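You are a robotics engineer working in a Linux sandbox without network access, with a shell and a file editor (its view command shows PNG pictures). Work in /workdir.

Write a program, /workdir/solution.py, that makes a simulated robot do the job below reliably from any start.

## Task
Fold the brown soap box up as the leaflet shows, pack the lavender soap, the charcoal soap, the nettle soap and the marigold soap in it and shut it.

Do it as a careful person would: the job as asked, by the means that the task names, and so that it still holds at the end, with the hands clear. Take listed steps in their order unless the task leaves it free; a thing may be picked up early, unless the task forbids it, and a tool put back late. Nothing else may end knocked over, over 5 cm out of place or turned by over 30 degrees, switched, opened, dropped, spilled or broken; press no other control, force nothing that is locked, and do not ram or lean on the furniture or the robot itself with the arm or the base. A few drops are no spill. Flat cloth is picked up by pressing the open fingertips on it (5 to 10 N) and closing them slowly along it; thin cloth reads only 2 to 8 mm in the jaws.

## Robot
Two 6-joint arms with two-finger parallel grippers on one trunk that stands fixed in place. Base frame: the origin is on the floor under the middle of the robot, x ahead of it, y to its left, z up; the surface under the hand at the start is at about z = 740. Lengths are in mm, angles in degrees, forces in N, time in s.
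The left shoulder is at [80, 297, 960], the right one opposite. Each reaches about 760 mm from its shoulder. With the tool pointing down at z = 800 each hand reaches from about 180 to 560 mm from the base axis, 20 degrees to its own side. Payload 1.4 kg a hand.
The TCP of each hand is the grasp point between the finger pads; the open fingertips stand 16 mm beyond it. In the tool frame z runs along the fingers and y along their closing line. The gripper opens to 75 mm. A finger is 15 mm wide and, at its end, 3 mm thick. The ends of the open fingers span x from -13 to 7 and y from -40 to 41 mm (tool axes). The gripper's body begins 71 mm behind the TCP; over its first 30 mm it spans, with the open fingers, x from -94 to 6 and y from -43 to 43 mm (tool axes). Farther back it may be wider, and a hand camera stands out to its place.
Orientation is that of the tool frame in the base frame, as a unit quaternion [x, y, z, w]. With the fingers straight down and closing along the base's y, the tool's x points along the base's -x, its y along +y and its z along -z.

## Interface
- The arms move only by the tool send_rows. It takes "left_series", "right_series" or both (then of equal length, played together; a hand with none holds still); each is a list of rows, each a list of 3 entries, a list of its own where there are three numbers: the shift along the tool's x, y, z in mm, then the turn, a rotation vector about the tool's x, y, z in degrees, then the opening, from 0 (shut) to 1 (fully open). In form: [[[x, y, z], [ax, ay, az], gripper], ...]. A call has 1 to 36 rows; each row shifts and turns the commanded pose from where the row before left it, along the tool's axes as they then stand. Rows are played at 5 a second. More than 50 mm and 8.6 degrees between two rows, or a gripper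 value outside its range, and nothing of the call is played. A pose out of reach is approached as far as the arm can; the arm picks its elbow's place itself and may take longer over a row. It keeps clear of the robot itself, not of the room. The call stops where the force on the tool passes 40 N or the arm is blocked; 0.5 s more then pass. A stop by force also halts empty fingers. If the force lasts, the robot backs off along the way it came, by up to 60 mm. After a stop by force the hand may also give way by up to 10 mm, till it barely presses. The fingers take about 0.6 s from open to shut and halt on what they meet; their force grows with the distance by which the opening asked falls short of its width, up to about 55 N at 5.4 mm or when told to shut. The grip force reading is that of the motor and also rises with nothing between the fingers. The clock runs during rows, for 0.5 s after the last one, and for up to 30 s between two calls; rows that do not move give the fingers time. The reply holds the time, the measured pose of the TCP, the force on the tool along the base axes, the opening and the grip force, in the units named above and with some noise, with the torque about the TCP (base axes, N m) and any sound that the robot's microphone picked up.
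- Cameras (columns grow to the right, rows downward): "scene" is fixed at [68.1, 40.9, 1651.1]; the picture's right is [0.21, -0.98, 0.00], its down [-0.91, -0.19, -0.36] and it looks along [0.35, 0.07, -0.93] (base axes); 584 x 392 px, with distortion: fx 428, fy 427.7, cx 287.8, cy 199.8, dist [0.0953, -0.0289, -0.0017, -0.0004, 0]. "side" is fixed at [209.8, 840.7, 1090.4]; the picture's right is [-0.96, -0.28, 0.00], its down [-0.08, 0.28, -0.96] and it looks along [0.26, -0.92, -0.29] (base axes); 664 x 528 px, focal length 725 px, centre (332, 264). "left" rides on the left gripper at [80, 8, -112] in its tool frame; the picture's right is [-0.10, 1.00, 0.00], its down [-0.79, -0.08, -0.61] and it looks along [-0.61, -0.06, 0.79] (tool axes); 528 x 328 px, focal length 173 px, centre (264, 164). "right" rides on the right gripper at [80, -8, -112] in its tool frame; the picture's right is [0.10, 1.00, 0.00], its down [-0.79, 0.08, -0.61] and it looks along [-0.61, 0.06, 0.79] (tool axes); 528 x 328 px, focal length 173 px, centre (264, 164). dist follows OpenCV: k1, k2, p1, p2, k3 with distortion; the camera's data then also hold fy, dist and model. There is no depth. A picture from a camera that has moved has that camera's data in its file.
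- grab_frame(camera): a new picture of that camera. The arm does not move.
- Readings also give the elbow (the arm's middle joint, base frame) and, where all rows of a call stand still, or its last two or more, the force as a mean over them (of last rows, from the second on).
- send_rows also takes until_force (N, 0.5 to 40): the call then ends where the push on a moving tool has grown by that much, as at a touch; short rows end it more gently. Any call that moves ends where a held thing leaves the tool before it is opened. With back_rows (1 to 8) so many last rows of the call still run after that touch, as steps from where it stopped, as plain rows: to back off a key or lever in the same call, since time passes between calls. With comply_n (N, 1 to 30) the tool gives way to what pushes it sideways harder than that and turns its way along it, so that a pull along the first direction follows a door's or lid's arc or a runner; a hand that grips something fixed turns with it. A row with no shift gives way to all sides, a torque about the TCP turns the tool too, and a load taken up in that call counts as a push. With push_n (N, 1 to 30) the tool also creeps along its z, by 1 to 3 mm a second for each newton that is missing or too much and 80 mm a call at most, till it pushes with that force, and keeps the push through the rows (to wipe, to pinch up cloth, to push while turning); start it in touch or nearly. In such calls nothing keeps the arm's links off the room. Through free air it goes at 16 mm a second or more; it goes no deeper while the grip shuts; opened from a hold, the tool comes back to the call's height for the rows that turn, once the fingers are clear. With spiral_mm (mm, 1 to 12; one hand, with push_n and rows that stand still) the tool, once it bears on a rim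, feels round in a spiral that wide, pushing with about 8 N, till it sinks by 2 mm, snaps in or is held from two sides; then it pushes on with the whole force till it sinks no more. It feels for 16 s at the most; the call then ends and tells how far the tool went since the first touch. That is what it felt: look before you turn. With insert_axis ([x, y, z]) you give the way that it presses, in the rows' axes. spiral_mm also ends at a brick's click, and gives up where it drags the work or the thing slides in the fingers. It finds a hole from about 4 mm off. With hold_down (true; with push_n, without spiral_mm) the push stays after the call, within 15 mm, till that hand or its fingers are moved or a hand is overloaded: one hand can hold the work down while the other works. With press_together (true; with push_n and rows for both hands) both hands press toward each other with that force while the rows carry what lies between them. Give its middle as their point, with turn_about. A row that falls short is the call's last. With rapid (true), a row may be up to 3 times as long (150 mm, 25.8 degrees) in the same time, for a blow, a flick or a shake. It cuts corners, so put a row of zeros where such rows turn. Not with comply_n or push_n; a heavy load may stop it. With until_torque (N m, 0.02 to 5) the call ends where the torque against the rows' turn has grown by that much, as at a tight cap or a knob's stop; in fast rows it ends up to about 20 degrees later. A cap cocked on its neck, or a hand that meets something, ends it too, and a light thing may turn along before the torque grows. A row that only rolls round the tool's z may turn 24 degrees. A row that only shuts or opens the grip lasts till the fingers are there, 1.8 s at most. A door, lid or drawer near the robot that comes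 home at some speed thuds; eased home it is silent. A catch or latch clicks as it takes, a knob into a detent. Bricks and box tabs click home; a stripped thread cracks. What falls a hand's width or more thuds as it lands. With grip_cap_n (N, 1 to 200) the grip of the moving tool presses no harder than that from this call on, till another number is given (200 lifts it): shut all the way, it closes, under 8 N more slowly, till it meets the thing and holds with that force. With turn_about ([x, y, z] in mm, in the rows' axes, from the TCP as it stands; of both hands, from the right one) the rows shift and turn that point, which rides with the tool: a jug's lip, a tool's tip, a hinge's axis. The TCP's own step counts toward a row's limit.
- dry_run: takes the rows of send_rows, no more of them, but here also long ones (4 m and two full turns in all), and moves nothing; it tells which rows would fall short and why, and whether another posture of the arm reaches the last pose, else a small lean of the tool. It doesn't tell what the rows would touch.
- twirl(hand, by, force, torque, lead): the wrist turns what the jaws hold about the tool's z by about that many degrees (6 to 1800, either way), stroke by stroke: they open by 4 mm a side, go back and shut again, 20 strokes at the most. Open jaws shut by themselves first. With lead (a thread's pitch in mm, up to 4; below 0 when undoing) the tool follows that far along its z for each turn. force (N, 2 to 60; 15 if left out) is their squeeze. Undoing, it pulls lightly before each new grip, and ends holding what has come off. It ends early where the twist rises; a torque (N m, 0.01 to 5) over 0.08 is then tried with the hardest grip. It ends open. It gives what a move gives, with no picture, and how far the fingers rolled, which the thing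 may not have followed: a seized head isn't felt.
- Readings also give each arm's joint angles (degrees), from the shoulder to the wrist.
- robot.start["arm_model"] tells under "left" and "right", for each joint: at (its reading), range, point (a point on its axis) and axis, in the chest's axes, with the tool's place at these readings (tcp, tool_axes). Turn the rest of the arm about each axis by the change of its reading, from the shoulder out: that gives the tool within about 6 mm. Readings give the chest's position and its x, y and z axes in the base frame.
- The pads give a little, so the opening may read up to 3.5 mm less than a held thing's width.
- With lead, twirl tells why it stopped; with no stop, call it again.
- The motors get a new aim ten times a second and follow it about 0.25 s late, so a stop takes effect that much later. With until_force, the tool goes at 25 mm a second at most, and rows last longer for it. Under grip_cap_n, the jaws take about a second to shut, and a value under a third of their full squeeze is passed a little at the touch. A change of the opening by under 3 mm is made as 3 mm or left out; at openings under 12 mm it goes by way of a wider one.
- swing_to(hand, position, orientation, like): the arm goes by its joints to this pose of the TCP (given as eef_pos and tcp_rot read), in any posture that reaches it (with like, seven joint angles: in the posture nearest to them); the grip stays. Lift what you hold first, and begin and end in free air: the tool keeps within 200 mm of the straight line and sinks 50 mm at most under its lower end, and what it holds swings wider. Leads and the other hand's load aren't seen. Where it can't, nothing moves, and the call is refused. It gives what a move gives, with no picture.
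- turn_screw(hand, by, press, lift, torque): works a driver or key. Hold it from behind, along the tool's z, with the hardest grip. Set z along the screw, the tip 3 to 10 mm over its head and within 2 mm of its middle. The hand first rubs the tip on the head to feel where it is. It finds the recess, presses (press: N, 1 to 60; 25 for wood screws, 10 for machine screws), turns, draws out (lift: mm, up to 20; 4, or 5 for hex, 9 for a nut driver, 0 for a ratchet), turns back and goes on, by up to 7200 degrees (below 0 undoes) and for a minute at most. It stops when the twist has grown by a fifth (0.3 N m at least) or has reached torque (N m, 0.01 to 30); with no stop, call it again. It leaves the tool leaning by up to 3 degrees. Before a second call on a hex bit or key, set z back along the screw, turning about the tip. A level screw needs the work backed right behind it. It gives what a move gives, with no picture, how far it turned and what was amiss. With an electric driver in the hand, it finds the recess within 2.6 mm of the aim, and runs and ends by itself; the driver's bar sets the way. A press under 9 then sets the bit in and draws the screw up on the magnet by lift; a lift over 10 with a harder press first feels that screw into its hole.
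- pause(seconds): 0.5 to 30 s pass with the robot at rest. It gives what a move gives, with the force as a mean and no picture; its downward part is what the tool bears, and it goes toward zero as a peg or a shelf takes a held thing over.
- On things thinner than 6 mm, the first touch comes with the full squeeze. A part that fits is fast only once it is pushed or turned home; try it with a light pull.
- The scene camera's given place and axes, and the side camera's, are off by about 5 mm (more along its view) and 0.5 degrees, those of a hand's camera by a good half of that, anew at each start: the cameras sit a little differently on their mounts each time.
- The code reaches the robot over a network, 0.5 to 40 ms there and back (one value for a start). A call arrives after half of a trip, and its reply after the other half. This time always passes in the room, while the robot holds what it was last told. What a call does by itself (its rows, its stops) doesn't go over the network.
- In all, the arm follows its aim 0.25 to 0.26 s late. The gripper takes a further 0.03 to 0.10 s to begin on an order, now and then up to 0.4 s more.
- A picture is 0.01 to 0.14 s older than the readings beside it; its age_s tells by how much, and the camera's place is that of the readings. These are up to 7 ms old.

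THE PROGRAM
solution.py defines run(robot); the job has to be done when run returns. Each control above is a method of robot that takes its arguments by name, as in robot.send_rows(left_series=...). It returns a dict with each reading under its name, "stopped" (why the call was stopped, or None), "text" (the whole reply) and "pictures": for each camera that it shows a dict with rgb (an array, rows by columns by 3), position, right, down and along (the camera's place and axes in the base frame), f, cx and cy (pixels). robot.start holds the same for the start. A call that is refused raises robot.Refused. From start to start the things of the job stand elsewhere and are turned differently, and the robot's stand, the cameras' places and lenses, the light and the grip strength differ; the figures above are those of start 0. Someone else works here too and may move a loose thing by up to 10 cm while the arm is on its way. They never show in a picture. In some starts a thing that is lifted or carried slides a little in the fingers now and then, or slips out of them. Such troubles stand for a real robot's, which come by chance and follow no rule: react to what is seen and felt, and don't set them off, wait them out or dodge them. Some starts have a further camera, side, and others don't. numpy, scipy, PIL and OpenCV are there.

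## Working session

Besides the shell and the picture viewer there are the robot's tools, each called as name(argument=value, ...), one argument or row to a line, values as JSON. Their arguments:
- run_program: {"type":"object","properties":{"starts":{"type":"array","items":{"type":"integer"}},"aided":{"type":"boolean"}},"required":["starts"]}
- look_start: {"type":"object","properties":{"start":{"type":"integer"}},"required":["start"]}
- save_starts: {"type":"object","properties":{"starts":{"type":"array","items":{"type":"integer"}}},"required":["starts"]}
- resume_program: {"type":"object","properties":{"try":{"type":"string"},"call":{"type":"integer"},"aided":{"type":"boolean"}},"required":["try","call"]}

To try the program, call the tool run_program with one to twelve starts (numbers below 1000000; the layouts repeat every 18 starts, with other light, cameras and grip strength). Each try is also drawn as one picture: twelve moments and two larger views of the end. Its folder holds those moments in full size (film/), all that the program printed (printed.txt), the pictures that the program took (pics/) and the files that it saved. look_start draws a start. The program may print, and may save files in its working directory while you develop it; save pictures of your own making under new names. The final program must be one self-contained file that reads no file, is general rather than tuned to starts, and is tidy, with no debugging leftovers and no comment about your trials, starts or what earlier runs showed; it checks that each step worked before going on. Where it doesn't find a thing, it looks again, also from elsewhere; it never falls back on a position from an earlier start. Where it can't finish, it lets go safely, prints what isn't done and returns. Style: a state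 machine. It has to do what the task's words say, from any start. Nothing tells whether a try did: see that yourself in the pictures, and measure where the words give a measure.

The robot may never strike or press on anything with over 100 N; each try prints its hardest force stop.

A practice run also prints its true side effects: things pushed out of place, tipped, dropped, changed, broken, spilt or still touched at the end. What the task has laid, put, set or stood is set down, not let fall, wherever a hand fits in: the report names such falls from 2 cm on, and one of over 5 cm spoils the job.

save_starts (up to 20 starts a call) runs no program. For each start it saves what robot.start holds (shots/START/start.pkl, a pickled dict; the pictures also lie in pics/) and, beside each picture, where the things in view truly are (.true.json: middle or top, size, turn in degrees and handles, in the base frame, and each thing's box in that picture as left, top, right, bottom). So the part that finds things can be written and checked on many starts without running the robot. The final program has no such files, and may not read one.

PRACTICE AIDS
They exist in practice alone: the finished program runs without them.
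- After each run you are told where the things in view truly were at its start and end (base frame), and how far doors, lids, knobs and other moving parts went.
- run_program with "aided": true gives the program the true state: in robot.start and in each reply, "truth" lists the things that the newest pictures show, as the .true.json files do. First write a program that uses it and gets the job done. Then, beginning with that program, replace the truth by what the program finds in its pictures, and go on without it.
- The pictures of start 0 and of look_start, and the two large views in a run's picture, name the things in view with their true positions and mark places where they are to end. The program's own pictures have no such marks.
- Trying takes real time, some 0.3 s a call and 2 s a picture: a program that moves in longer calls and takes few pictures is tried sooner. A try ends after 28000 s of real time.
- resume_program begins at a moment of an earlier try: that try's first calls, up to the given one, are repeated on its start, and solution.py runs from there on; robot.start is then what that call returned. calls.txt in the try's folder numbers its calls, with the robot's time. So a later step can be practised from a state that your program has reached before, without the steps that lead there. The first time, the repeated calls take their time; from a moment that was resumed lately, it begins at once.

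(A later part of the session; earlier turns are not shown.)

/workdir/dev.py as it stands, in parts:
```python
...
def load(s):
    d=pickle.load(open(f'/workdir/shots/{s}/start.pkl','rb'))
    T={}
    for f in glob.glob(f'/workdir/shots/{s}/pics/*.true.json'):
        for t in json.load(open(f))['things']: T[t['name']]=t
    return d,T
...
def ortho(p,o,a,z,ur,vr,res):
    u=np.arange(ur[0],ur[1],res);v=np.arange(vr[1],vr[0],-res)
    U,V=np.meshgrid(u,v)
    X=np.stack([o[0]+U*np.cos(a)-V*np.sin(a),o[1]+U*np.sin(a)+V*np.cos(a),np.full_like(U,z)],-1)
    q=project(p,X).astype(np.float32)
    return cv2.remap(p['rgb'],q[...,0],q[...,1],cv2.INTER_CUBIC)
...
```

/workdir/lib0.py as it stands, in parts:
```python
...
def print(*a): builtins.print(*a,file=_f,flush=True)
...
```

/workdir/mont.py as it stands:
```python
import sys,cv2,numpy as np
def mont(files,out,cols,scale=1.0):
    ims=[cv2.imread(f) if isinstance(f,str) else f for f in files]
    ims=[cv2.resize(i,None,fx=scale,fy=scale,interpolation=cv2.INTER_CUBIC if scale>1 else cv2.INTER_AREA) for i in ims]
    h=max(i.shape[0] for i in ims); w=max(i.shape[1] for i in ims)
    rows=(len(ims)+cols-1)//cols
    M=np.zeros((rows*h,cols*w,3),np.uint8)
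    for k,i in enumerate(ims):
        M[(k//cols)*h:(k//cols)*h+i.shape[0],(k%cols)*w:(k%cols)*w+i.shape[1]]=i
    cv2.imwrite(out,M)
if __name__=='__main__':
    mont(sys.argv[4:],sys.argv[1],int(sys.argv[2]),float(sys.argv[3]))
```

View /workdir/v/a.png

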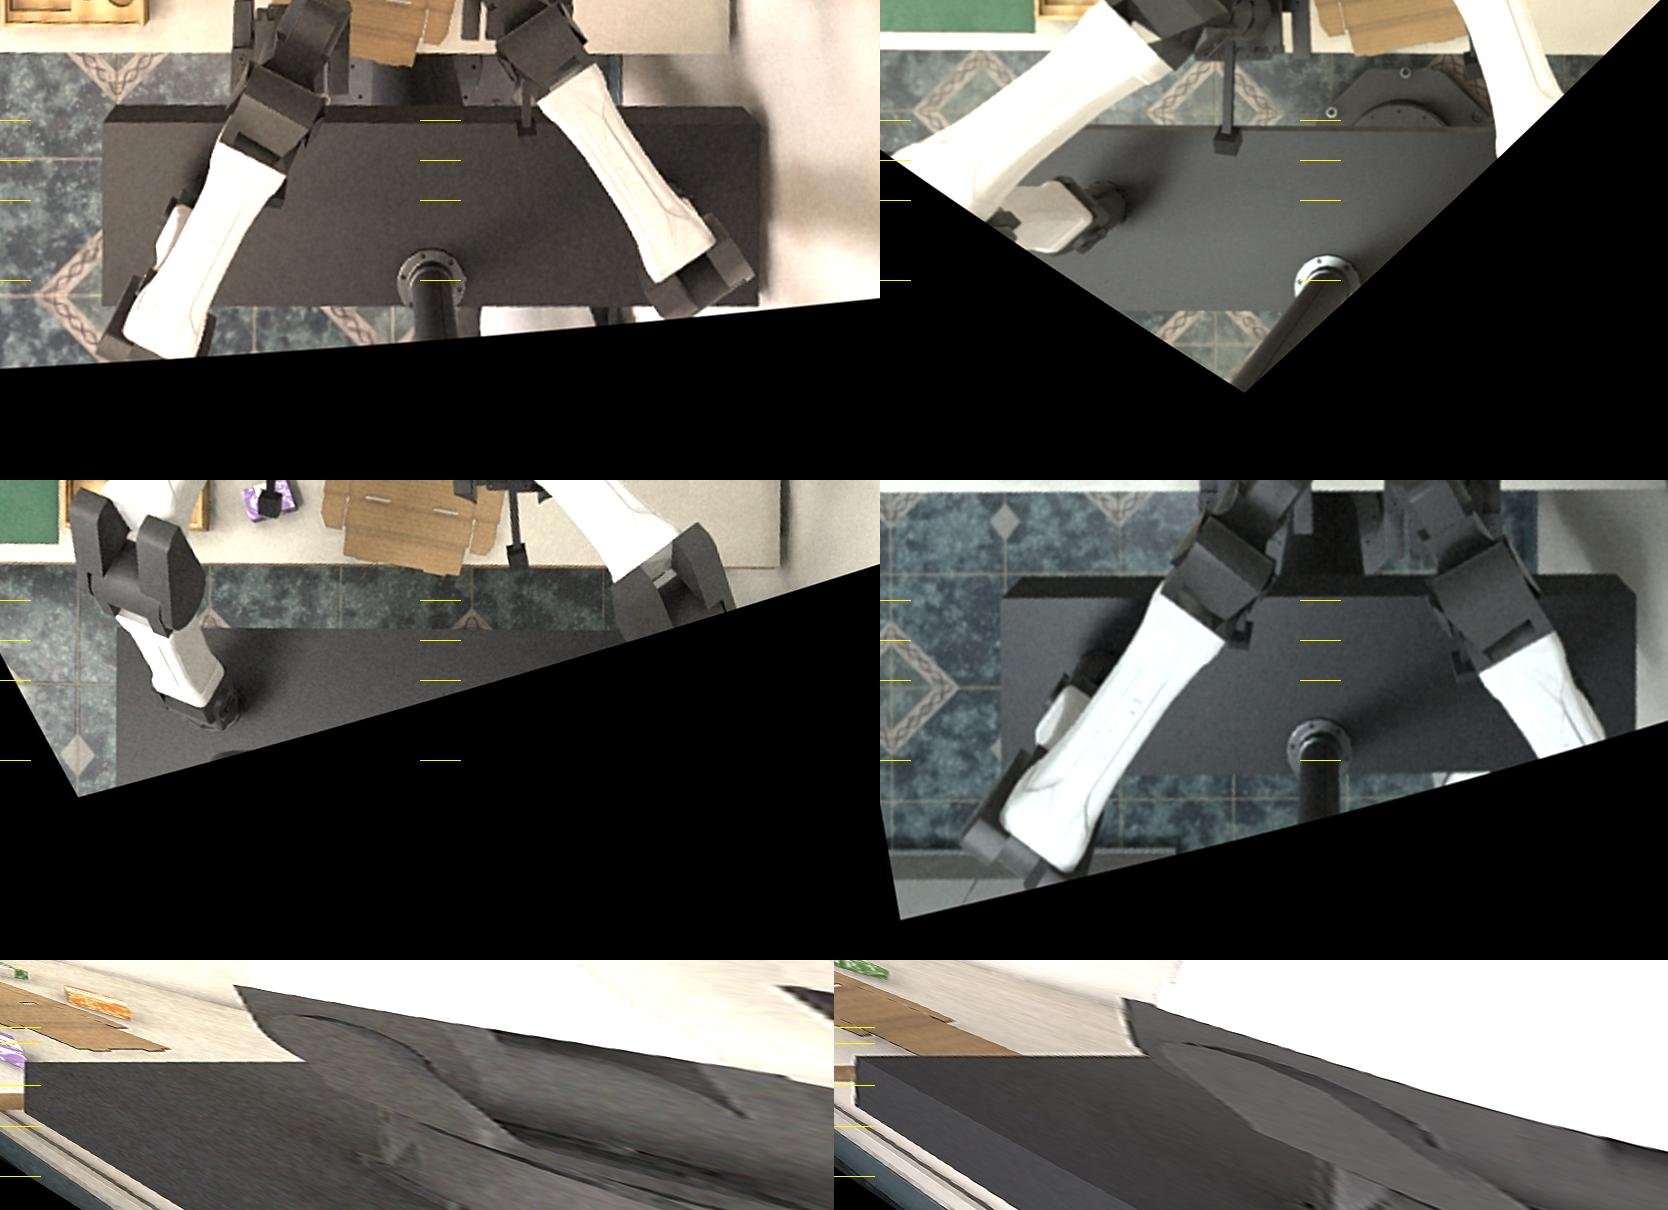

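```bash
cd /workdir && ls && cat lib0.py && cat e2.py && cat last.sh
```

```text
dev.py
e1.py
e2.py
fit0.py
kin.py
last.sh
lib0.py
mont.py
pics
runs
shots
solution.py
start0
tab.py
v
import numpy as np, pickle, cv2, time
from scipy.spatial.transform import Rotation as Rot
RESUME=None
def rotv(v): return Rot.from_rotvec(np.radians(v)).as_matrix()
def Rz(a): return rotv([0,0,a])
def orient(heading,pitch=0,roll=0):
    """heading: where the tool's -x points; pitch>0: tip leads along heading; roll>0: tip leads to the left"""
    return Rz(heading)@rotv([0,-pitch,0])@rotv([roll,0,0])@np.diag([-1.,1,-1])
def ik(side,p,R):
    s=1 if side=='left' else -1
    W=p-166.3*R[:,2]-44*R[:,0]-np.array([60,300*s,960.])
    a=np.arctan2(W[1],W[0]);Q=Rz(-np.degrees(a))@R;z=Q[:,2]
    b=np.arcsin(z[1]);th=np.arctan2(-z[2],z[0])
    r=np.hypot(W[0],W[1])-20-74*np.cos(th);h=W[2]+74*np.sin(th)
    D=np.hypot(r,h);L1=264;L2=np.hypot(245,60)
    if D>L1+L2-0.5: return None
    j2=90-np.degrees(np.arctan2(h,r)+np.arccos((L1*L1+D*D-L2*L2)/(2*L1*D)))
    j3=180-np.degrees(np.arccos((L1*L1+L2*L2-D*D)/(2*L1*L2)))+np.degrees(np.arctan2(60,245))
    j4=np.degrees(th)+90-j2-j3
    x0=np.array([-np.sin(th),0,-np.cos(th)]);y0=np.cross(z,x0)
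    j6=np.degrees(np.arctan2(Q[:,0]@y0,Q[:,0]@x0))
    return np.array([-s*np.degrees(a),j2,j3,j4,90+s*np.degrees(b),-s*j6])
LO=np.array([-148,-88,2,-88,2,-118.]);HI=np.array([173,118,175,88,178,118.])
def margin(side,p,R):
    q=ik(side,np.asarray(p,float),R)
    if q is None: return -99
    return min((q-LO).min(),(HI-q).min(),q[2]-20)
class Arm:
    def __init__(s,bot,side):
        s.bot=bot;s.side=side;s.sync();s.g=min(1,bot.r[side+'_width']/74.9)
    @property
    def p(s): return np.array(s.bot.r[s.side+'_eef_pos'])
    @property
    def R(s): return Rot.from_quat(s.bot.r[s.side+'_tcp_rot']).as_matrix()
    @property
    def F(s): return np.array(s.bot.r.get(s.side+'_mean force',s.bot.r[s.side+'_force']))
    @property
    def q(s): return np.array(s.bot.r[s.side+'_joint angles'])[[0,1,3,4,5,6]]
    def sync(s): s.cp=s.p;s.cR=s.R
    def rows(s,way,step=30,turn=8):
        out=[];p,R,g=s.cp,s.cR,s.g
        for w in way:
            p1=p if w[0] is None else np.array(w[0],float);R1=R if len(w)<2 or w[1] is None else w[1];g1=g if len(w)<3 or w[2] is None else w[2]
            rv=Rot.from_matrix(R.T@R1).as_rotvec(degrees=True)
            n=max(1,int(np.ceil(max(np.linalg.norm(p1-p)/step,np.linalg.norm(rv)/turn)-1e-6)))
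            for i in range(1,n+1): out.append((p+(p1-p)*i/n,R@rotv(rv*i/n),g1))
            p,R,g=p1,R1,g1
        return out
    def go(s,p=None,R=None,g=None,step=30,turn=8,**kw): return s.bot.play({s:s.rows([(p,R,g)],step,turn)},**kw)
    def path(s,way,step=30,turn=8,**kw): return s.bot.play({s:s.rows(way,step,turn)},**kw)
    def say(s,tag=''):
        print(tag,s.side[0],'t',s.bot.r['t'],'cmd',np.round(s.cp,1),'err',np.round(s.p-s.cp,1),np.round(Rot.from_matrix(s.R@s.cR.T).as_rotvec(degrees=True),1),'F',np.round(s.F,1),'w',s.bot.r[s.side+'_width'])
class Bot:
    def __init__(s,robot):
        s.robot=robot;s.r=robot.start;s.log=[];s.T={};s.n=0;s.hist={}
        if RESUME:
            s.hist={k:v for k,v in pickle.load(open('/workdir/runs/%s/hist.pkl'%RESUME[0],'rb')).items() if k<=RESUME[1]}
            s.n=RESUME[1];h=s.hist[s.n];s.r=h['r'];s.T=dict(h['T'])
        s.L=Arm(s,'left');s.R=Arm(s,'right')
        if RESUME:
            for a in(s.L,s.R): a.cp,a.cR,a.g=h[a.side];a.pt=np.array([0,0,16.])
        s.truth(robot.start)
    def keep(s):
        s.hist[s.n]=dict(r={k:v for k,v in s.r.items() if k not in('pictures','text','truth')},T=dict(s.T),**{a.side:(a.cp,a.cR,a.g) for a in(s.L,s.R)})
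        pickle.dump(s.hist,open('hist.pkl','wb'))
    def truth(s,r):
        for t in r.get('truth',[]): s.T[t['name'].replace('brown soap box','').strip() or 'box']=t
    def play(s,plans,**kw):
        n=max(len(v) for v in plans.values())
        for a,v in plans.items():
            while len(v)<n: v.append(v[-1])
        for i in range(0,n,36):
            args={}
            for a,v in plans.items():
                ser=[]
                for p,R,g in v[i:i+36]:
                    ser.append([(a.cR.T@(p-a.cp)).tolist(),Rot.from_matrix(a.cR.T@R).as_rotvec(degrees=True).tolist(),float(g)])
                    a.cp,a.cR,a.g=p,R,g
                args[a.side+'_series']=ser
            s.r=r=s.robot.send_rows(**args,**kw);s.n+=1
            extra=[l for l in r['text'].split('\n') if not l.startswith(('t:','left_','right_','chest','left joints allow','right joints allow'))]
            if extra: print('   !',s.n,extra)
            if r['stopped'] or any('out of reach' in l for l in extra):
                print('   stopped:',r['stopped'])
                for a in plans: a.sync()
                s.keep();return False
            s.keep()
        return True
    def pause(s,t=0.5): s.r=s.robot.pause(seconds=t);s.n+=1;s.keep()
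    def look(s,cam,tag=''):
        r=s.robot.grab_frame(camera=cam);s.n+=1;s.truth(r);p=r['pictures'][cam]
        s.log.append(dict(tag=tag,cam=cam,pic=p,r={k:v for k,v in s.r.items() if k not in('pictures','text')},truth=r.get('truth'),cmd={a.side:(a.cp,a.cR) for a in(s.L,s.R)}))
        s.seen=[t['name'].replace('brown soap box','').strip() or 'box' for t in r.get('truth',[])]
        s.keep();return p
    def angles(s):
        print('   call',s.n,'box',s.T['box']['centre'],s.T['box']['yaw'],s.T['box']['tilt'],{n:s.T[n]['now'] for n in s.seen if 'now' in s.T[n] and abs(s.T[n]['now'])>0.5})
    def save(s): pickle.dump(s.log,open('log.pkl','wb'))
    def frame(s):
        b=s.T['box'];a=b['yaw']+90
        return np.array([b['centre'][0],b['centre'][1],740.]),a
import builtins
np.set_printoptions(suppress=True,linewidth=200)
_f=open('out.txt','w')
def print(*a): builtins.print(*a,file=_f,flush=True)
class Ctx:
    def __init__(s,robot,off=None):
        s.b=Bot(robot);s.refr();s.off=off or {'right':np.array([-1,-4.5,-2.3]),'left':np.array([2,3,-3.])}
    def refr(s):
        if 'box' not in s.b.T: s.b.look('scene')
        s.o,s.a=s.b.frame()
    def W(s,arm,u,v,z,h,pt=0,ro=0,g=None,y=0,x=0):
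        arm.pt=np.array([x,y,16.])
        R=orient(s.a+h,pt,ro);p=s.o+Rz(s.a)@[u,v,z]-R@arm.pt-s.off[arm.side]
        m=margin(arm.side,p,R)
        if m<3: print('MARGIN',arm.side,(u,v,z,h,pt,ro),m)
        return p,R,g
    def tip(s,arm): return np.round(Rz(-s.a)@(arm.p+arm.R@arm.pt+s.off[arm.side]-s.o),1)
    def say(s,arm,tag=''):
        c=np.round(Rz(-s.a)@(arm.cp+arm.cR@arm.pt+s.off[arm.side]-s.o),1)
        print(tag,arm.side[0],'n',s.b.n,'cmd',c,'tip',s.tip(arm),'F',np.round(Rz(-s.a)@arm.F,1),'w',s.b.r[arm.side+'_width'])
    def see(s,*cams):
        seen=set()
        for c in cams or('side',): s.b.look(c,s.b.n);seen|=set(s.b.seen)
        s.b.seen=sorted(seen);s.b.angles()
def run(robot):
    c=Ctx(robot,{'right':np.array([-1,-4.5,-1.5]),'left':np.array([2,3,0.])});b=c.b;L,R=b.L,b.R;W=c.W
    d=np.array([-0.5,0.866]);e=np.array([106.5,-123])
    w=lambda s,z,ro=22:W(R,*(e+d*s),z,30,0,ro,1,-37.5)
    b.play({L:L.rows([W(L,-20,30,60,0,0,-15,0)]),R:R.rows([w(-15,120)])})
    L.go(*W(L,-20,30,-20,0,0,-15),step=10);b.pause();c.say(L)
    def st():
        b.look('right');d=Rz(-c.a)@Rot.from_matrix(R.R@R.cR.T).as_rotvec(degrees=True)
        c.say(R,'side %.1f ear %.1f z %.0f droll %.1f'%(b.T['right side']['now'],b.T['right back ear']['now'],b.T['right side']['pivot'][2],d[0]))
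    R.path([w(-15,40),w(-15,10)]);R.go(*w(-13,-6),step=5)
    for s,z in [(20,-6),(40,-6),(40,10)]+[(40,z) for z in range(16,48,4)]:
        R.go(*w(s,z),step=6);st()
    R.go(*w(-20,45));st()
    b.save()
#!/bin/bash
# last.sh [cols scale filter]: print out.txt of the newest run and tile its pictures
D=$(ls -d runs/*/ | sort -V | tail -1); echo $D; cat $D/out.txt 2>/dev/null| cut -c1-230; tail -5 $D/printed.txt | cut -c1-300
if [ -n "$1" ]; then F=$(ls $D/pics/*.png | grep -v '/000_' | grep -E "${3:-png}"); echo $F | sed "s#$D/pics/##g"; python3 mont.py v/a.png $1 $2 $F; fi
```

View /workdir/start0/pics/000_scene.png

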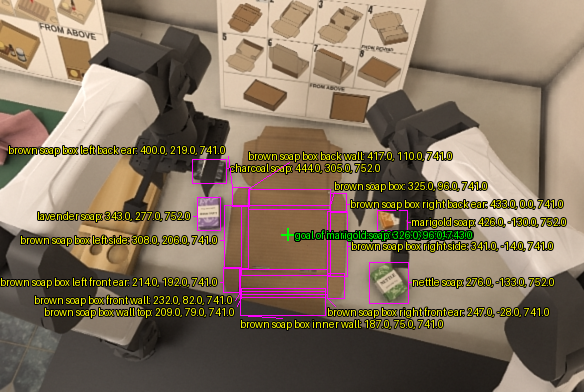

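View /workdir/start0/pics/000_side.png

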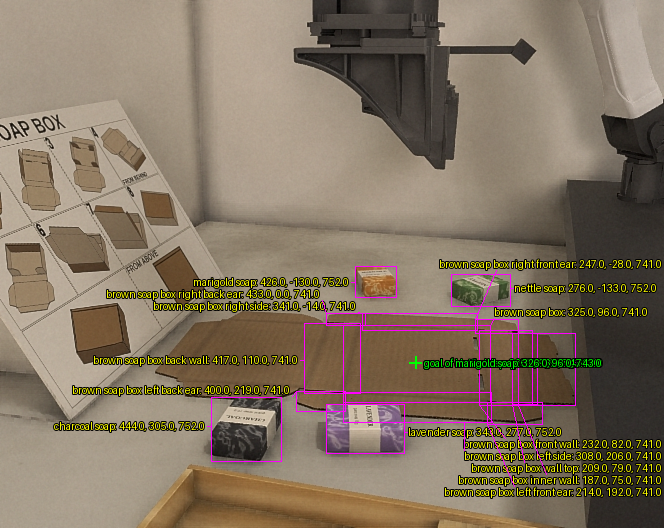

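```bash
cd /workdir && ls v pics runs runs/010_start0 && cat dev.py fit0.py && python3 -c "
import json
for t in json.load(open('shots/0/pics/000_scene.true.json')) if True else []: print(t)
" | cut -c1-420; cat runs/010_start0/out.txt
```

```text
pics:

runs:
002_start0
003_start0
004_start0
005_start0
006_start0
007_start0
008_start0
009_start0
010_start0

runs/010_start0:
calls.txt
film
film.png
hist.pkl
log.pkl
out.txt
pics
printed.txt
solution.py

v:
a.png
b.png
c.png
import json,pickle,glob,numpy as np,cv2
def load(s):
    d=pickle.load(open(f'/workdir/shots/{s}/start.pkl','rb'))
    T={}
    for f in glob.glob(f'/workdir/shots/{s}/pics/*.true.json'):
        for t in json.load(open(f))['things']: T[t['name']]=t
    return d,T
def project(p,X):
    d=np.asarray(X,float)-p['position']
    x=d@p['right'];y=d@p['down'];z=d@p['along']
    x=x/z;y=y/z
    if 'dist' in p:
        k1,k2,p1,p2,k3=p['dist'];r2=x*x+y*y
        g=1+k1*r2+k2*r2*r2+k3*r2**3
        x,y=x*g+2*p1*x*y+p2*(r2+2*x*x),y*g+p1*(r2+2*y*y)+2*p2*x*y
    return np.stack([p['f']*x+p['cx'],p.get('fy',p['f'])*y+p['cy']],-1)
def boxframe(T):
    b=T['brown soap box'];a=np.radians(b['yaw']+90)
    return np.array(b['centre'][:2]),a
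def ortho(p,o,a,z,ur,vr,res):
    u=np.arange(ur[0],ur[1],res);v=np.arange(vr[1],vr[0],-res)
    U,V=np.meshgrid(u,v)
    X=np.stack([o[0]+U*np.cos(a)-V*np.sin(a),o[1]+U*np.sin(a)+V*np.cos(a),np.full_like(U,z)],-1)
    q=project(p,X).astype(np.float32)
    return cv2.remap(p['rgb'],q[...,0],q[...,1],cv2.INTER_CUBIC)
def loadpic(f):
    p={k:(np.array(v) if isinstance(v,list) else v) for k,v in json.load(open(f.replace('.png','.json'))).items()}
    p['rgb']=cv2.imread(f)[...,::-1].copy();return p
from dev import *
from scipy.spatial.transform import Rotation as Rot
from scipy.ndimage import map_coordinates
HALF=[(-157,0),(-157,32),(-160,33),(-160,67),(-157,68),(-157,86),(-120,86),(-113,86),(-113,91),(-71,91),(-71,94),(-119,94),(-119,118),(-102,128),(-71,128),(-71,130.7),(71,130.7),(71,128),(98,128),(115,118),(115,94),(71,94),(71,90),(113,90),(113,86.3),(117,86.3),(124,100),(136,111),(150,117),(235,117),(246,87),(251,86.3),(251,80),(283,69),(283,0)]
def outline(H): return np.array(H+[(u,-v) for u,v in H[::-1]][1:-1],float)
def samples(P,step=3,skip=3):
    X=[];N=[]
    for a,b in zip(P,np.roll(P,-1,0)):
        L=np.linalg.norm(b-a)
        if L<2*skip+1: continue
        d=(b-a)/L
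        for t in np.arange(skip,L-skip+.01,step):
            x=a+d*t
            if 85<abs(x[1])<96 and (-122<x[0]<-69 or 69<x[0]<116): continue
            X.append(x);N.append([-d[1],d[0]])
    return np.array(X),np.array(N)
def cardness(rgb):
    f=cv2.GaussianBlur(rgb.astype(np.float32),(0,0),0.6)+4
    return np.log(f[...,0]/f[...,2]),f
def fit(p,o,a,H=HALF,rng=(14,8,5,3,2,2)):
    X,N=samples(outline(H));c,s=np.cos(a),np.sin(a);R=np.array([[c,-s,0],[s,c,0],[0,0,1]])
    X=np.c_[X,np.full(len(X),742.6)]@R.T+[o[0],o[1],0];N=np.c_[N,0*N[:,0]]@R.T
    k,f=cardness(p['rgb']);p=dict(p);h,w=k.shape;g=f.mean(2)
    for r in rng:
        Xs=X.copy();Xs[((p['position']-X)*N).sum(1)>0,2]=740
        q=project(p,Xs);T=np.cross(N,[0,0,1]);t=project(p,Xs+T)-q;n=np.c_[-t[:,1],t[:,0]];n/=np.linalg.norm(n,axis=1)[:,None]
        n*=np.sign(((project(p,Xs+N)-q)*n).sum(1))[:,None]
        ok=((Xs-p['position'])@p['along']>20)&(q[:,0]>3)&(q[:,0]<w-4)&(q[:,1]>3)&(q[:,1]<h-4)
        S=np.arange(-r-3,r+3.1,0.5);Q=q[:,None]+n[:,None]*S[None,:,None]
        K=map_coordinates(k,[Q[...,1],Q[...,0]],order=1,mode='nearest');G=map_coordinates(g,[Q[...,1],Q[...,0]],order=1,mode='nearest')
        D=(K[:,4:-8]-K[:,8:-4]);ins=K[:,:-12];out=K[:,12:]
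        D=D*((ins>0.5)&(ins<1.15)&(out<0.45)&(G[:,12:]>75))
        i=D.argmax(1);m=D[np.arange(len(D)),i];ok&=m>0.15
        idx=np.clip(i[:,None]+np.arange(-2,3),0,D.shape[1]-1);W=np.take_along_axis(D,idx,1).clip(1e-6)**2
        d=(W*S[6:-6][idx]).sum(1)/W.sum(1)
        tgt=(q+n*d[:,None])[ok];nn=n[ok];XX=Xs[ok]
        for it in range(5):
            def mv(x):
                r_=Rot.from_rotvec(x[3:]/200).as_matrix();pp=dict(p);pp['position']=p['position']+x[:3]
                for kx in('right','down','along'):pp[kx]=r_@p[kx]
                return pp
            res=lambda x:((project(mv(x),XX)-tgt)*nn).sum(1)
            r0=res(np.zeros(6));J=np.array([res(e*.01)-r0 for e in np.eye(6)]).T/.01
            wgt=1/(1+(r0/max(0.5,r/4))**2)
            p=mv(-np.linalg.solve(J.T@(J*wgt[:,None])+1e-3*np.eye(6),J.T@(r0*wgt)))
    return p,tgt,r0,XX
def camR(p): return Rot.from_matrix(np.c_[p['right'],p['down'],p['along']]).as_matrix()
if __name__=='__main__':
    log=pickle.load(open('runs/003_start0/log.pkl','rb'));o=np.array([325,96.]);a=np.radians(8.4)
    acc=[];ims=[]
    for e in log:
        if e['cam'] not in('left','right') or e['tag']=='leaf':continue
        p,tgt,r0,XX=fit(e['pic'],o,a)
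        Rd=camR(p)@camR(e['pic']).T;tcp=np.array(e['r'][e['cam']+'_eef_pos'])
        print(e['cam'],e['tag'],len(r0),'rms %.2f'%np.sqrt(np.median(r0**2)),'dcam',np.round(p['position']-e['pic']['position'],1),'rot',np.round(Rot.from_matrix(Rd).as_rotvec(degrees=True),1),'dtcp',np.round(p['position']+Rd@(tcp-e['pic']['position'])-tcp,1))
        ims.append(ortho(p,o,a,742.6,(-170,295),(-140,140),0.25))
    pickle.dump(ims,open('/tmp/o.pkl','wb'))
    from mont import mont
    out=[]
    for im in(ims[1],ims[3]):
        im=im[...,::-1].copy();P=outline(HALF)
        cv2.polylines(im,[np.int32(np.c_[(P[:,0]+170)*4,(140-P[:,1])*4])],True,(0,255,0),1)
        out.append(im)
    cv2.imwrite('v/a.png',np.hstack([out[0][:,:900],out[1][:,900:]]))
time_s
things
MARGIN right (np.float64(114.0), np.float64(-135.99), 120, 30, 0, 22) -99
   ! 1 ['right hand out of reach, approached as far as the arm can: row 5 (row 5: joint 4 at its end (1 is at the shoulder); short by 6.0 mm and 2.0 degrees)']
   stopped: None
 l n 3 cmd [-20.  30. -20.] tip [-18.9  36.7   1.2] F [-3.6 10.2 25.4] w 0.0
MARGIN right (np.float64(114.0), np.float64(-135.99), 40, 30, 0, 22) -99
MARGIN right (np.float64(114.0), np.float64(-135.99), 10, 30, 0, 22) -99
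   ! 4 ['right hand out of reach, approached as far as the arm can: row 4 (row 4: joint 4 at its end (1 is at the shoulder); short by 24.0 mm and 2.0 degrees)']
   stopped: None
MARGIN right (np.float64(113.0), np.float64(-134.258), -6, 30, 0, 22) -99
side 0.0 ear 0.0 z 741 droll -1.2 r n 7 cmd [  96.5 -105.7   -6. ] tip [ 107.4 -121.2    0.8] F [ 3.1 -2.4  3.8] w 74.9
side -0.0 ear -0.0 z 741 droll -3.8 r n 9 cmd [ 86.5 -88.4  -6. ] tip [ 106.8 -119.6    0.9] F [ 4.  -6.   2.5] w 74.9
side 1.2 ear 4.0 z 741 droll -4.0 r n 11 cmd [ 86.5 -88.4  10. ] tip [ 107.  -119.5    6. ] F [12.5 -0.  -2.9] w 74.9
side 3.5 ear 9.8 z 741 droll -4.3 r n 13 cmd [ 86.5 -88.4  16. ] tip [ 105.7 -120.    10.8] F [ 2.7 -4.4 -2. ] w 74.9
side 4.9 ear 17.8 z 741 droll -4.2 r n 15 cmd [ 86.5 -88.4  20. ] tip [ 105.1 -119.2   17.4] F [ 6.1 -2.4  1.3] w 74.9
MARGIN right (np.float64(86.5), np.float64(-88.36), 24, 30, 0, 22) 2.2772020375401674
side 4.9 ear 19.0 z 741 droll -4.2 r n 17 cmd [ 86.5 -88.4  24. ] tip [ 104.7 -119.1   18.7] F [ 5.5 -3.3  0. ] w 74.9
MARGIN right (np.float64(86.5), np.float64(-88.36), 28, 30, 0, 22) 0.6153717211391729
side 8.1 ear 33.1 z 741 droll -4.3 r n 19 cmd [ 86.5 -88.4  28. ] tip [ 100.5 -117.1   29.3] F [-0.8 -5.8  1.2] w 74.9
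MARGIN right (np.float64(86.5), np.float64(-88.36), 32, 30, 0, 22) -99
side 0.1 ear 10.6 z 741 droll -1.1 r n 21 cmd [ 86.5 -88.4  32. ] tip [ 91.5 -95.9  34.2] F [-3.2 -2.   2.1] w 74.9
MARGIN right (np.float64(86.5), np.float64(-88.36), 36, 30, 0, 22) -99
side 0.1 ear 10.6 z 741 droll -0.3 r n 23 cmd [ 86.5 -88.4  36. ] tip [ 92.9 -92.5  39.7] F [-0.8 -0.8  0.7] w 74.9
MARGIN right (np.float64(86.5), np.float64(-88.36), 40, 30, 0, 22) -99
side 0.1 ear 10.6 z 741 droll -0.4 r n 25 cmd [ 86.5 -88.4  40. ] tip [ 91.6 -92.7  42.8] F [ 0.  -0.6  0.3] w 74.9
MARGIN right (np.float64(86.5), np.float64(-88.36), 44, 30, 0, 22) -99
side 0.1 ear 10.6 z 741 droll -0.4 r n 27 cmd [ 86.5 -88.4  44. ] tip [ 90.5 -92.4  46.7] F [ 0.5 -1.3  0.2] w 74.9
MARGIN right (np.float64(116.5), np.float64(-140.32), 45, 30, 0, 22) -99
   ! 28 ['right hand out of reach, approached as far as the arm can: row 2 (row 2: joint 4 at its end (1 is at the shoulder); short by 20.0 mm and 0.0 degrees)']
   stopped: None
side 0.1 ear 10.6 z 741 droll 0.0 r n 29 cmd [  97.1 -107.6   46.9] tip [  97.1 -107.6   46.9] F [-0.1  0.   2.2] w 74.9
```

```bash
cd /workdir && python3 -c "
import json
for t in json.load(open('shots/0/pics/000_scene.true.json'))['things']: print(t)
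" | cut -c1-520; ls runs/003_start0/pics | head -60; python3 - <<'E'
import pickle,cv2
log=pickle.load(open('runs/003_start0/log.pkl','rb'))
print([(e['tag'],e['cam']) for e in log])
from mont import mont
ims=[e['pic']['rgb'][...,::-1] for e in log if e['tag']=='leaf']
print(len(ims))
if ims: cv2.imwrite('v/a.png',cv2.resize(ims[0],None,fx=2.5,fy=2.5,interpolation=cv2.INTER_CUBIC))
E
```

```text
{'name': 'brown soap box', 'centre': [325.0, 96.0, 741.0], 'size': [183.0, 148.0, 3.0], 'yaw': -82.0, 'tilt': 0, 'foot_top_z': [740.0, 743.0], 'box': [241, 205, 330, 275]}
{'name': 'lavender soap', 'centre': [343.0, 277.0, 752.0], 'size': [68.0, 46.0, 24.0], 'yaw': 17.0, 'tilt': 0, 'foot_top_z': [740.0, 764.0], 'box': [197, 197, 220, 230]}
{'name': 'brown soap box inside', 'top': [326.0, 96.0, 743.0], 'size': [156.0, 111.0], 'yaw': -82.0}
{'name': 'charcoal soap', 'centre': [444.0, 305.0, 752.0], 'size': [68.0, 46.0, 24.0], 'yaw': -85.0, 'tilt': 0, 'foot_top_z': [740.0, 764.0], 'box': [192, 159, 226, 183]}
{'name': 'nettle soap', 'centre': [276.0, -133.0, 752.0], 'size': [68.0, 46.0, 24.0], 'yaw': -134.0, 'tilt': 0, 'foot_top_z': [740.0, 764.0], 'box': [369, 262, 408, 303]}
{'name': 'marigold soap', 'centre': [426.0, -130.0, 752.0], 'size': [68.0, 46.0, 24.0], 'yaw': 116.0, 'tilt': 0, 'foot_top_z': [740.0, 764.0], 'box': [377, 210, 407, 230]}
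{'name': 'brown soap box right side', 'centre': [341.0, -14.0, 741.0], 'moves': 'turns', 'axis': [-0.99, -0.15, 0.0], 'pivot': [338.0, 5.0, 741.0], 'now': 0.0, 'shut_open': [90.0, 0.0], 'box': [327, 211, 347, 276]}
{'name': 'brown soap box right front ear', 'centre': [247.0, -28.0, 741.0], 'handles': [[229.0, -26.0, 741.0]], 'moves': 'turns', 'axis': [-0.15, 0.99, 0.0], 'pivot': [271.0, -25.0, 741.0], 'now': 0.0, 'shut_open': [90.0, 0.0], 'box': [327, 273, 344, 298]}
{'name': 'brown soap box right back ear', 'centre': [433.0, 0.0, 741.0], 'handles': [[448.0, 6.0, 741.0]], 'moves': 'turns', 'axis': [0.15, -0.99, 0.0], 'pivot': [411.0, -4.0, 741.0], 'now': 0.0, 'shut_open': [90.0, 0.0], 'box': [330, 193, 346, 212]}
{'name': 'brown soap box front wall', 'centre': [232.0, 82.0, 741.0], 'moves': 'turns', 'axis': [-0.15, 0.99, 0.0], 'pivot': [251.0, 85.0, 741.0], 'now': -0.0, 'shut_open': [90.0, 0.0], 'box': [239, 269, 327, 294]}
{'name': 'brown soap box left side', 'centre': [308.0, 206.0, 741.0], 'moves': 'turns', 'axis': [0.99, 0.15, 0.0], 'pivot': [311.0, 186.0, 741.0], 'now': 0.0, 'shut_open': [90.0, 0.0], 'box': [224, 205, 248, 268]}
{'name': 'brown soap box wall top', 'centre': [209.0, 79.0, 741.0], 'moves': 'turns', 'axis': [-0.15, 0.99, 0.0], 'pivot': [213.0, 79.0, 741.0], 'now': 0.0, 'shut_open': [90.0, 0.0], 'box': [241, 288, 325, 297]}
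{'name': 'brown soap box inner wall', 'centre': [187.0, 75.0, 741.0], 'handles': [[176.0, 74.0, 741.0]], 'moves': 'turns', 'axis': [-0.15, 0.99, 0.0], 'pivot': [206.0, 78.0, 741.0], 'now': 0.0, 'shut_open': [90.0, 0.0], 'box': [240, 291, 325, 315]}
{'name': 'brown soap box back wall', 'centre': [417.0, 110.0, 741.0], 'moves': 'turns', 'axis': [0.15, -0.99, 0.0], 'pivot': [398.0, 107.0, 741.0], 'now': -0.0, 'shut_open': [90.0, 0.0], 'box': [248, 189, 330, 209]}
{'name': 'brown soap box left front ear', 'centre': [214.0, 192.0, 741.0], 'handles': [[198.0, 181.0, 741.0]], 'moves': 'turns', 'axis': [-0.15, 0.99, 0.0], 'pivot': [238.0, 196.0, 741.0], 'now': 0.0, 'shut_open': [90.0, 0.0], 'box': [223, 267, 240, 292]}
{'name': 'brown soap box left back ear', 'centre': [400.0, 219.0, 741.0], 'handles': [[418.0, 214.0, 741.0]], 'moves': 'turns', 'axis': [0.15, -0.99, 0.0], 'pivot': [378.0, 217.0, 741.0], 'now': 0.0, 'shut_open': [90.0, 0.0], 'box': [232, 187, 249, 206]}
000_left.json
000_left.png
000_right.json
000_right.png
000_scene.json
000_scene.png
000_side.json
000_side.png
004_right.json
004_right.png
008_right.json
008_right.png
011_right.json
011_right.png
012_side.json
012_side.png
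016_right.json
016_right.png
019_right.json
019_right.png
023_right.json
023_right.png
024_side.json
024_side.png
027_right.json
027_right.png
028_side.json
028_side.png
032_right.json
032_right.png
035_right.json
035_right.png
039_right.json
039_right.png
043_right.json
043_right.png
063_left.json
063_left.png
067_left.json
067_left.png
070_left.json
070_left.png
071_side.json
071_side.png
075_left.json
075_left.png
078_left.json
078_left.png
081_left.json
081_left.png
085_left.json
085_left.png
086_side.json
086_side.png
090_left.json
090_left.png
091_side.json
091_side.png
094_left.json
094_left.png
[(0, 'right'), (1, 'right'), (2, 'right'), (2, 'side'), (3, 'right'), (4, 'right'), (6, 'right'), (6, 'side'), (7, 'right'), (7, 'side'), (8, 'right'), (9, 'right'), (10, 'right'), ('leaf', 'right'), (0, 'left'), (1, 'left'), (2, 'left'), (2, 'side'), (3, 'left'), (4, 'left'), (5, 'left'), (6, 'left'), (6, 'side'), (7, 'left'), (7, 'side'), (8, 'left'), (9, 'left'), (10, 'left'), ('', 'scene')]
1
```

View /workdir/v/a.png

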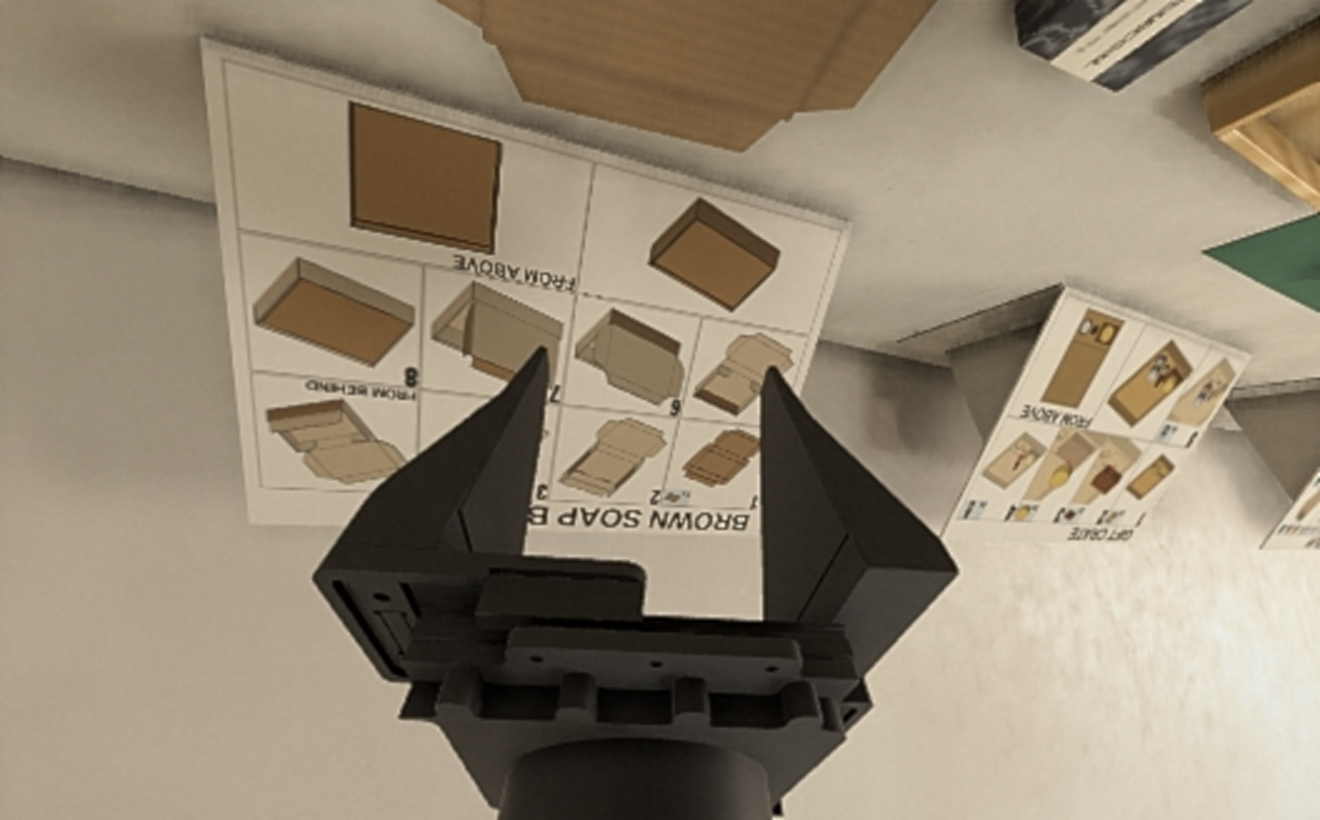

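```bash
cd /workdir && python3 - <<'E'
import cv2
from dev import *
from mont import mont
ims=[]
for s in range(18):
    d,T=load(s)
    p=d['pictures']['scene']
    im=ortho(p,np.array([0,0.]),0,742,(100,900),(-500,500),2.0)
    im=np.ascontiguousarray(np.rot90(im)[...,::-1])
    cv2.putText(im,str(s),(5,25),0,0.9,(0,255,0),2)
    ims.append(im)
mont(ims,'v/b.png',5,0.8)
E
```

```text
(no output)
```

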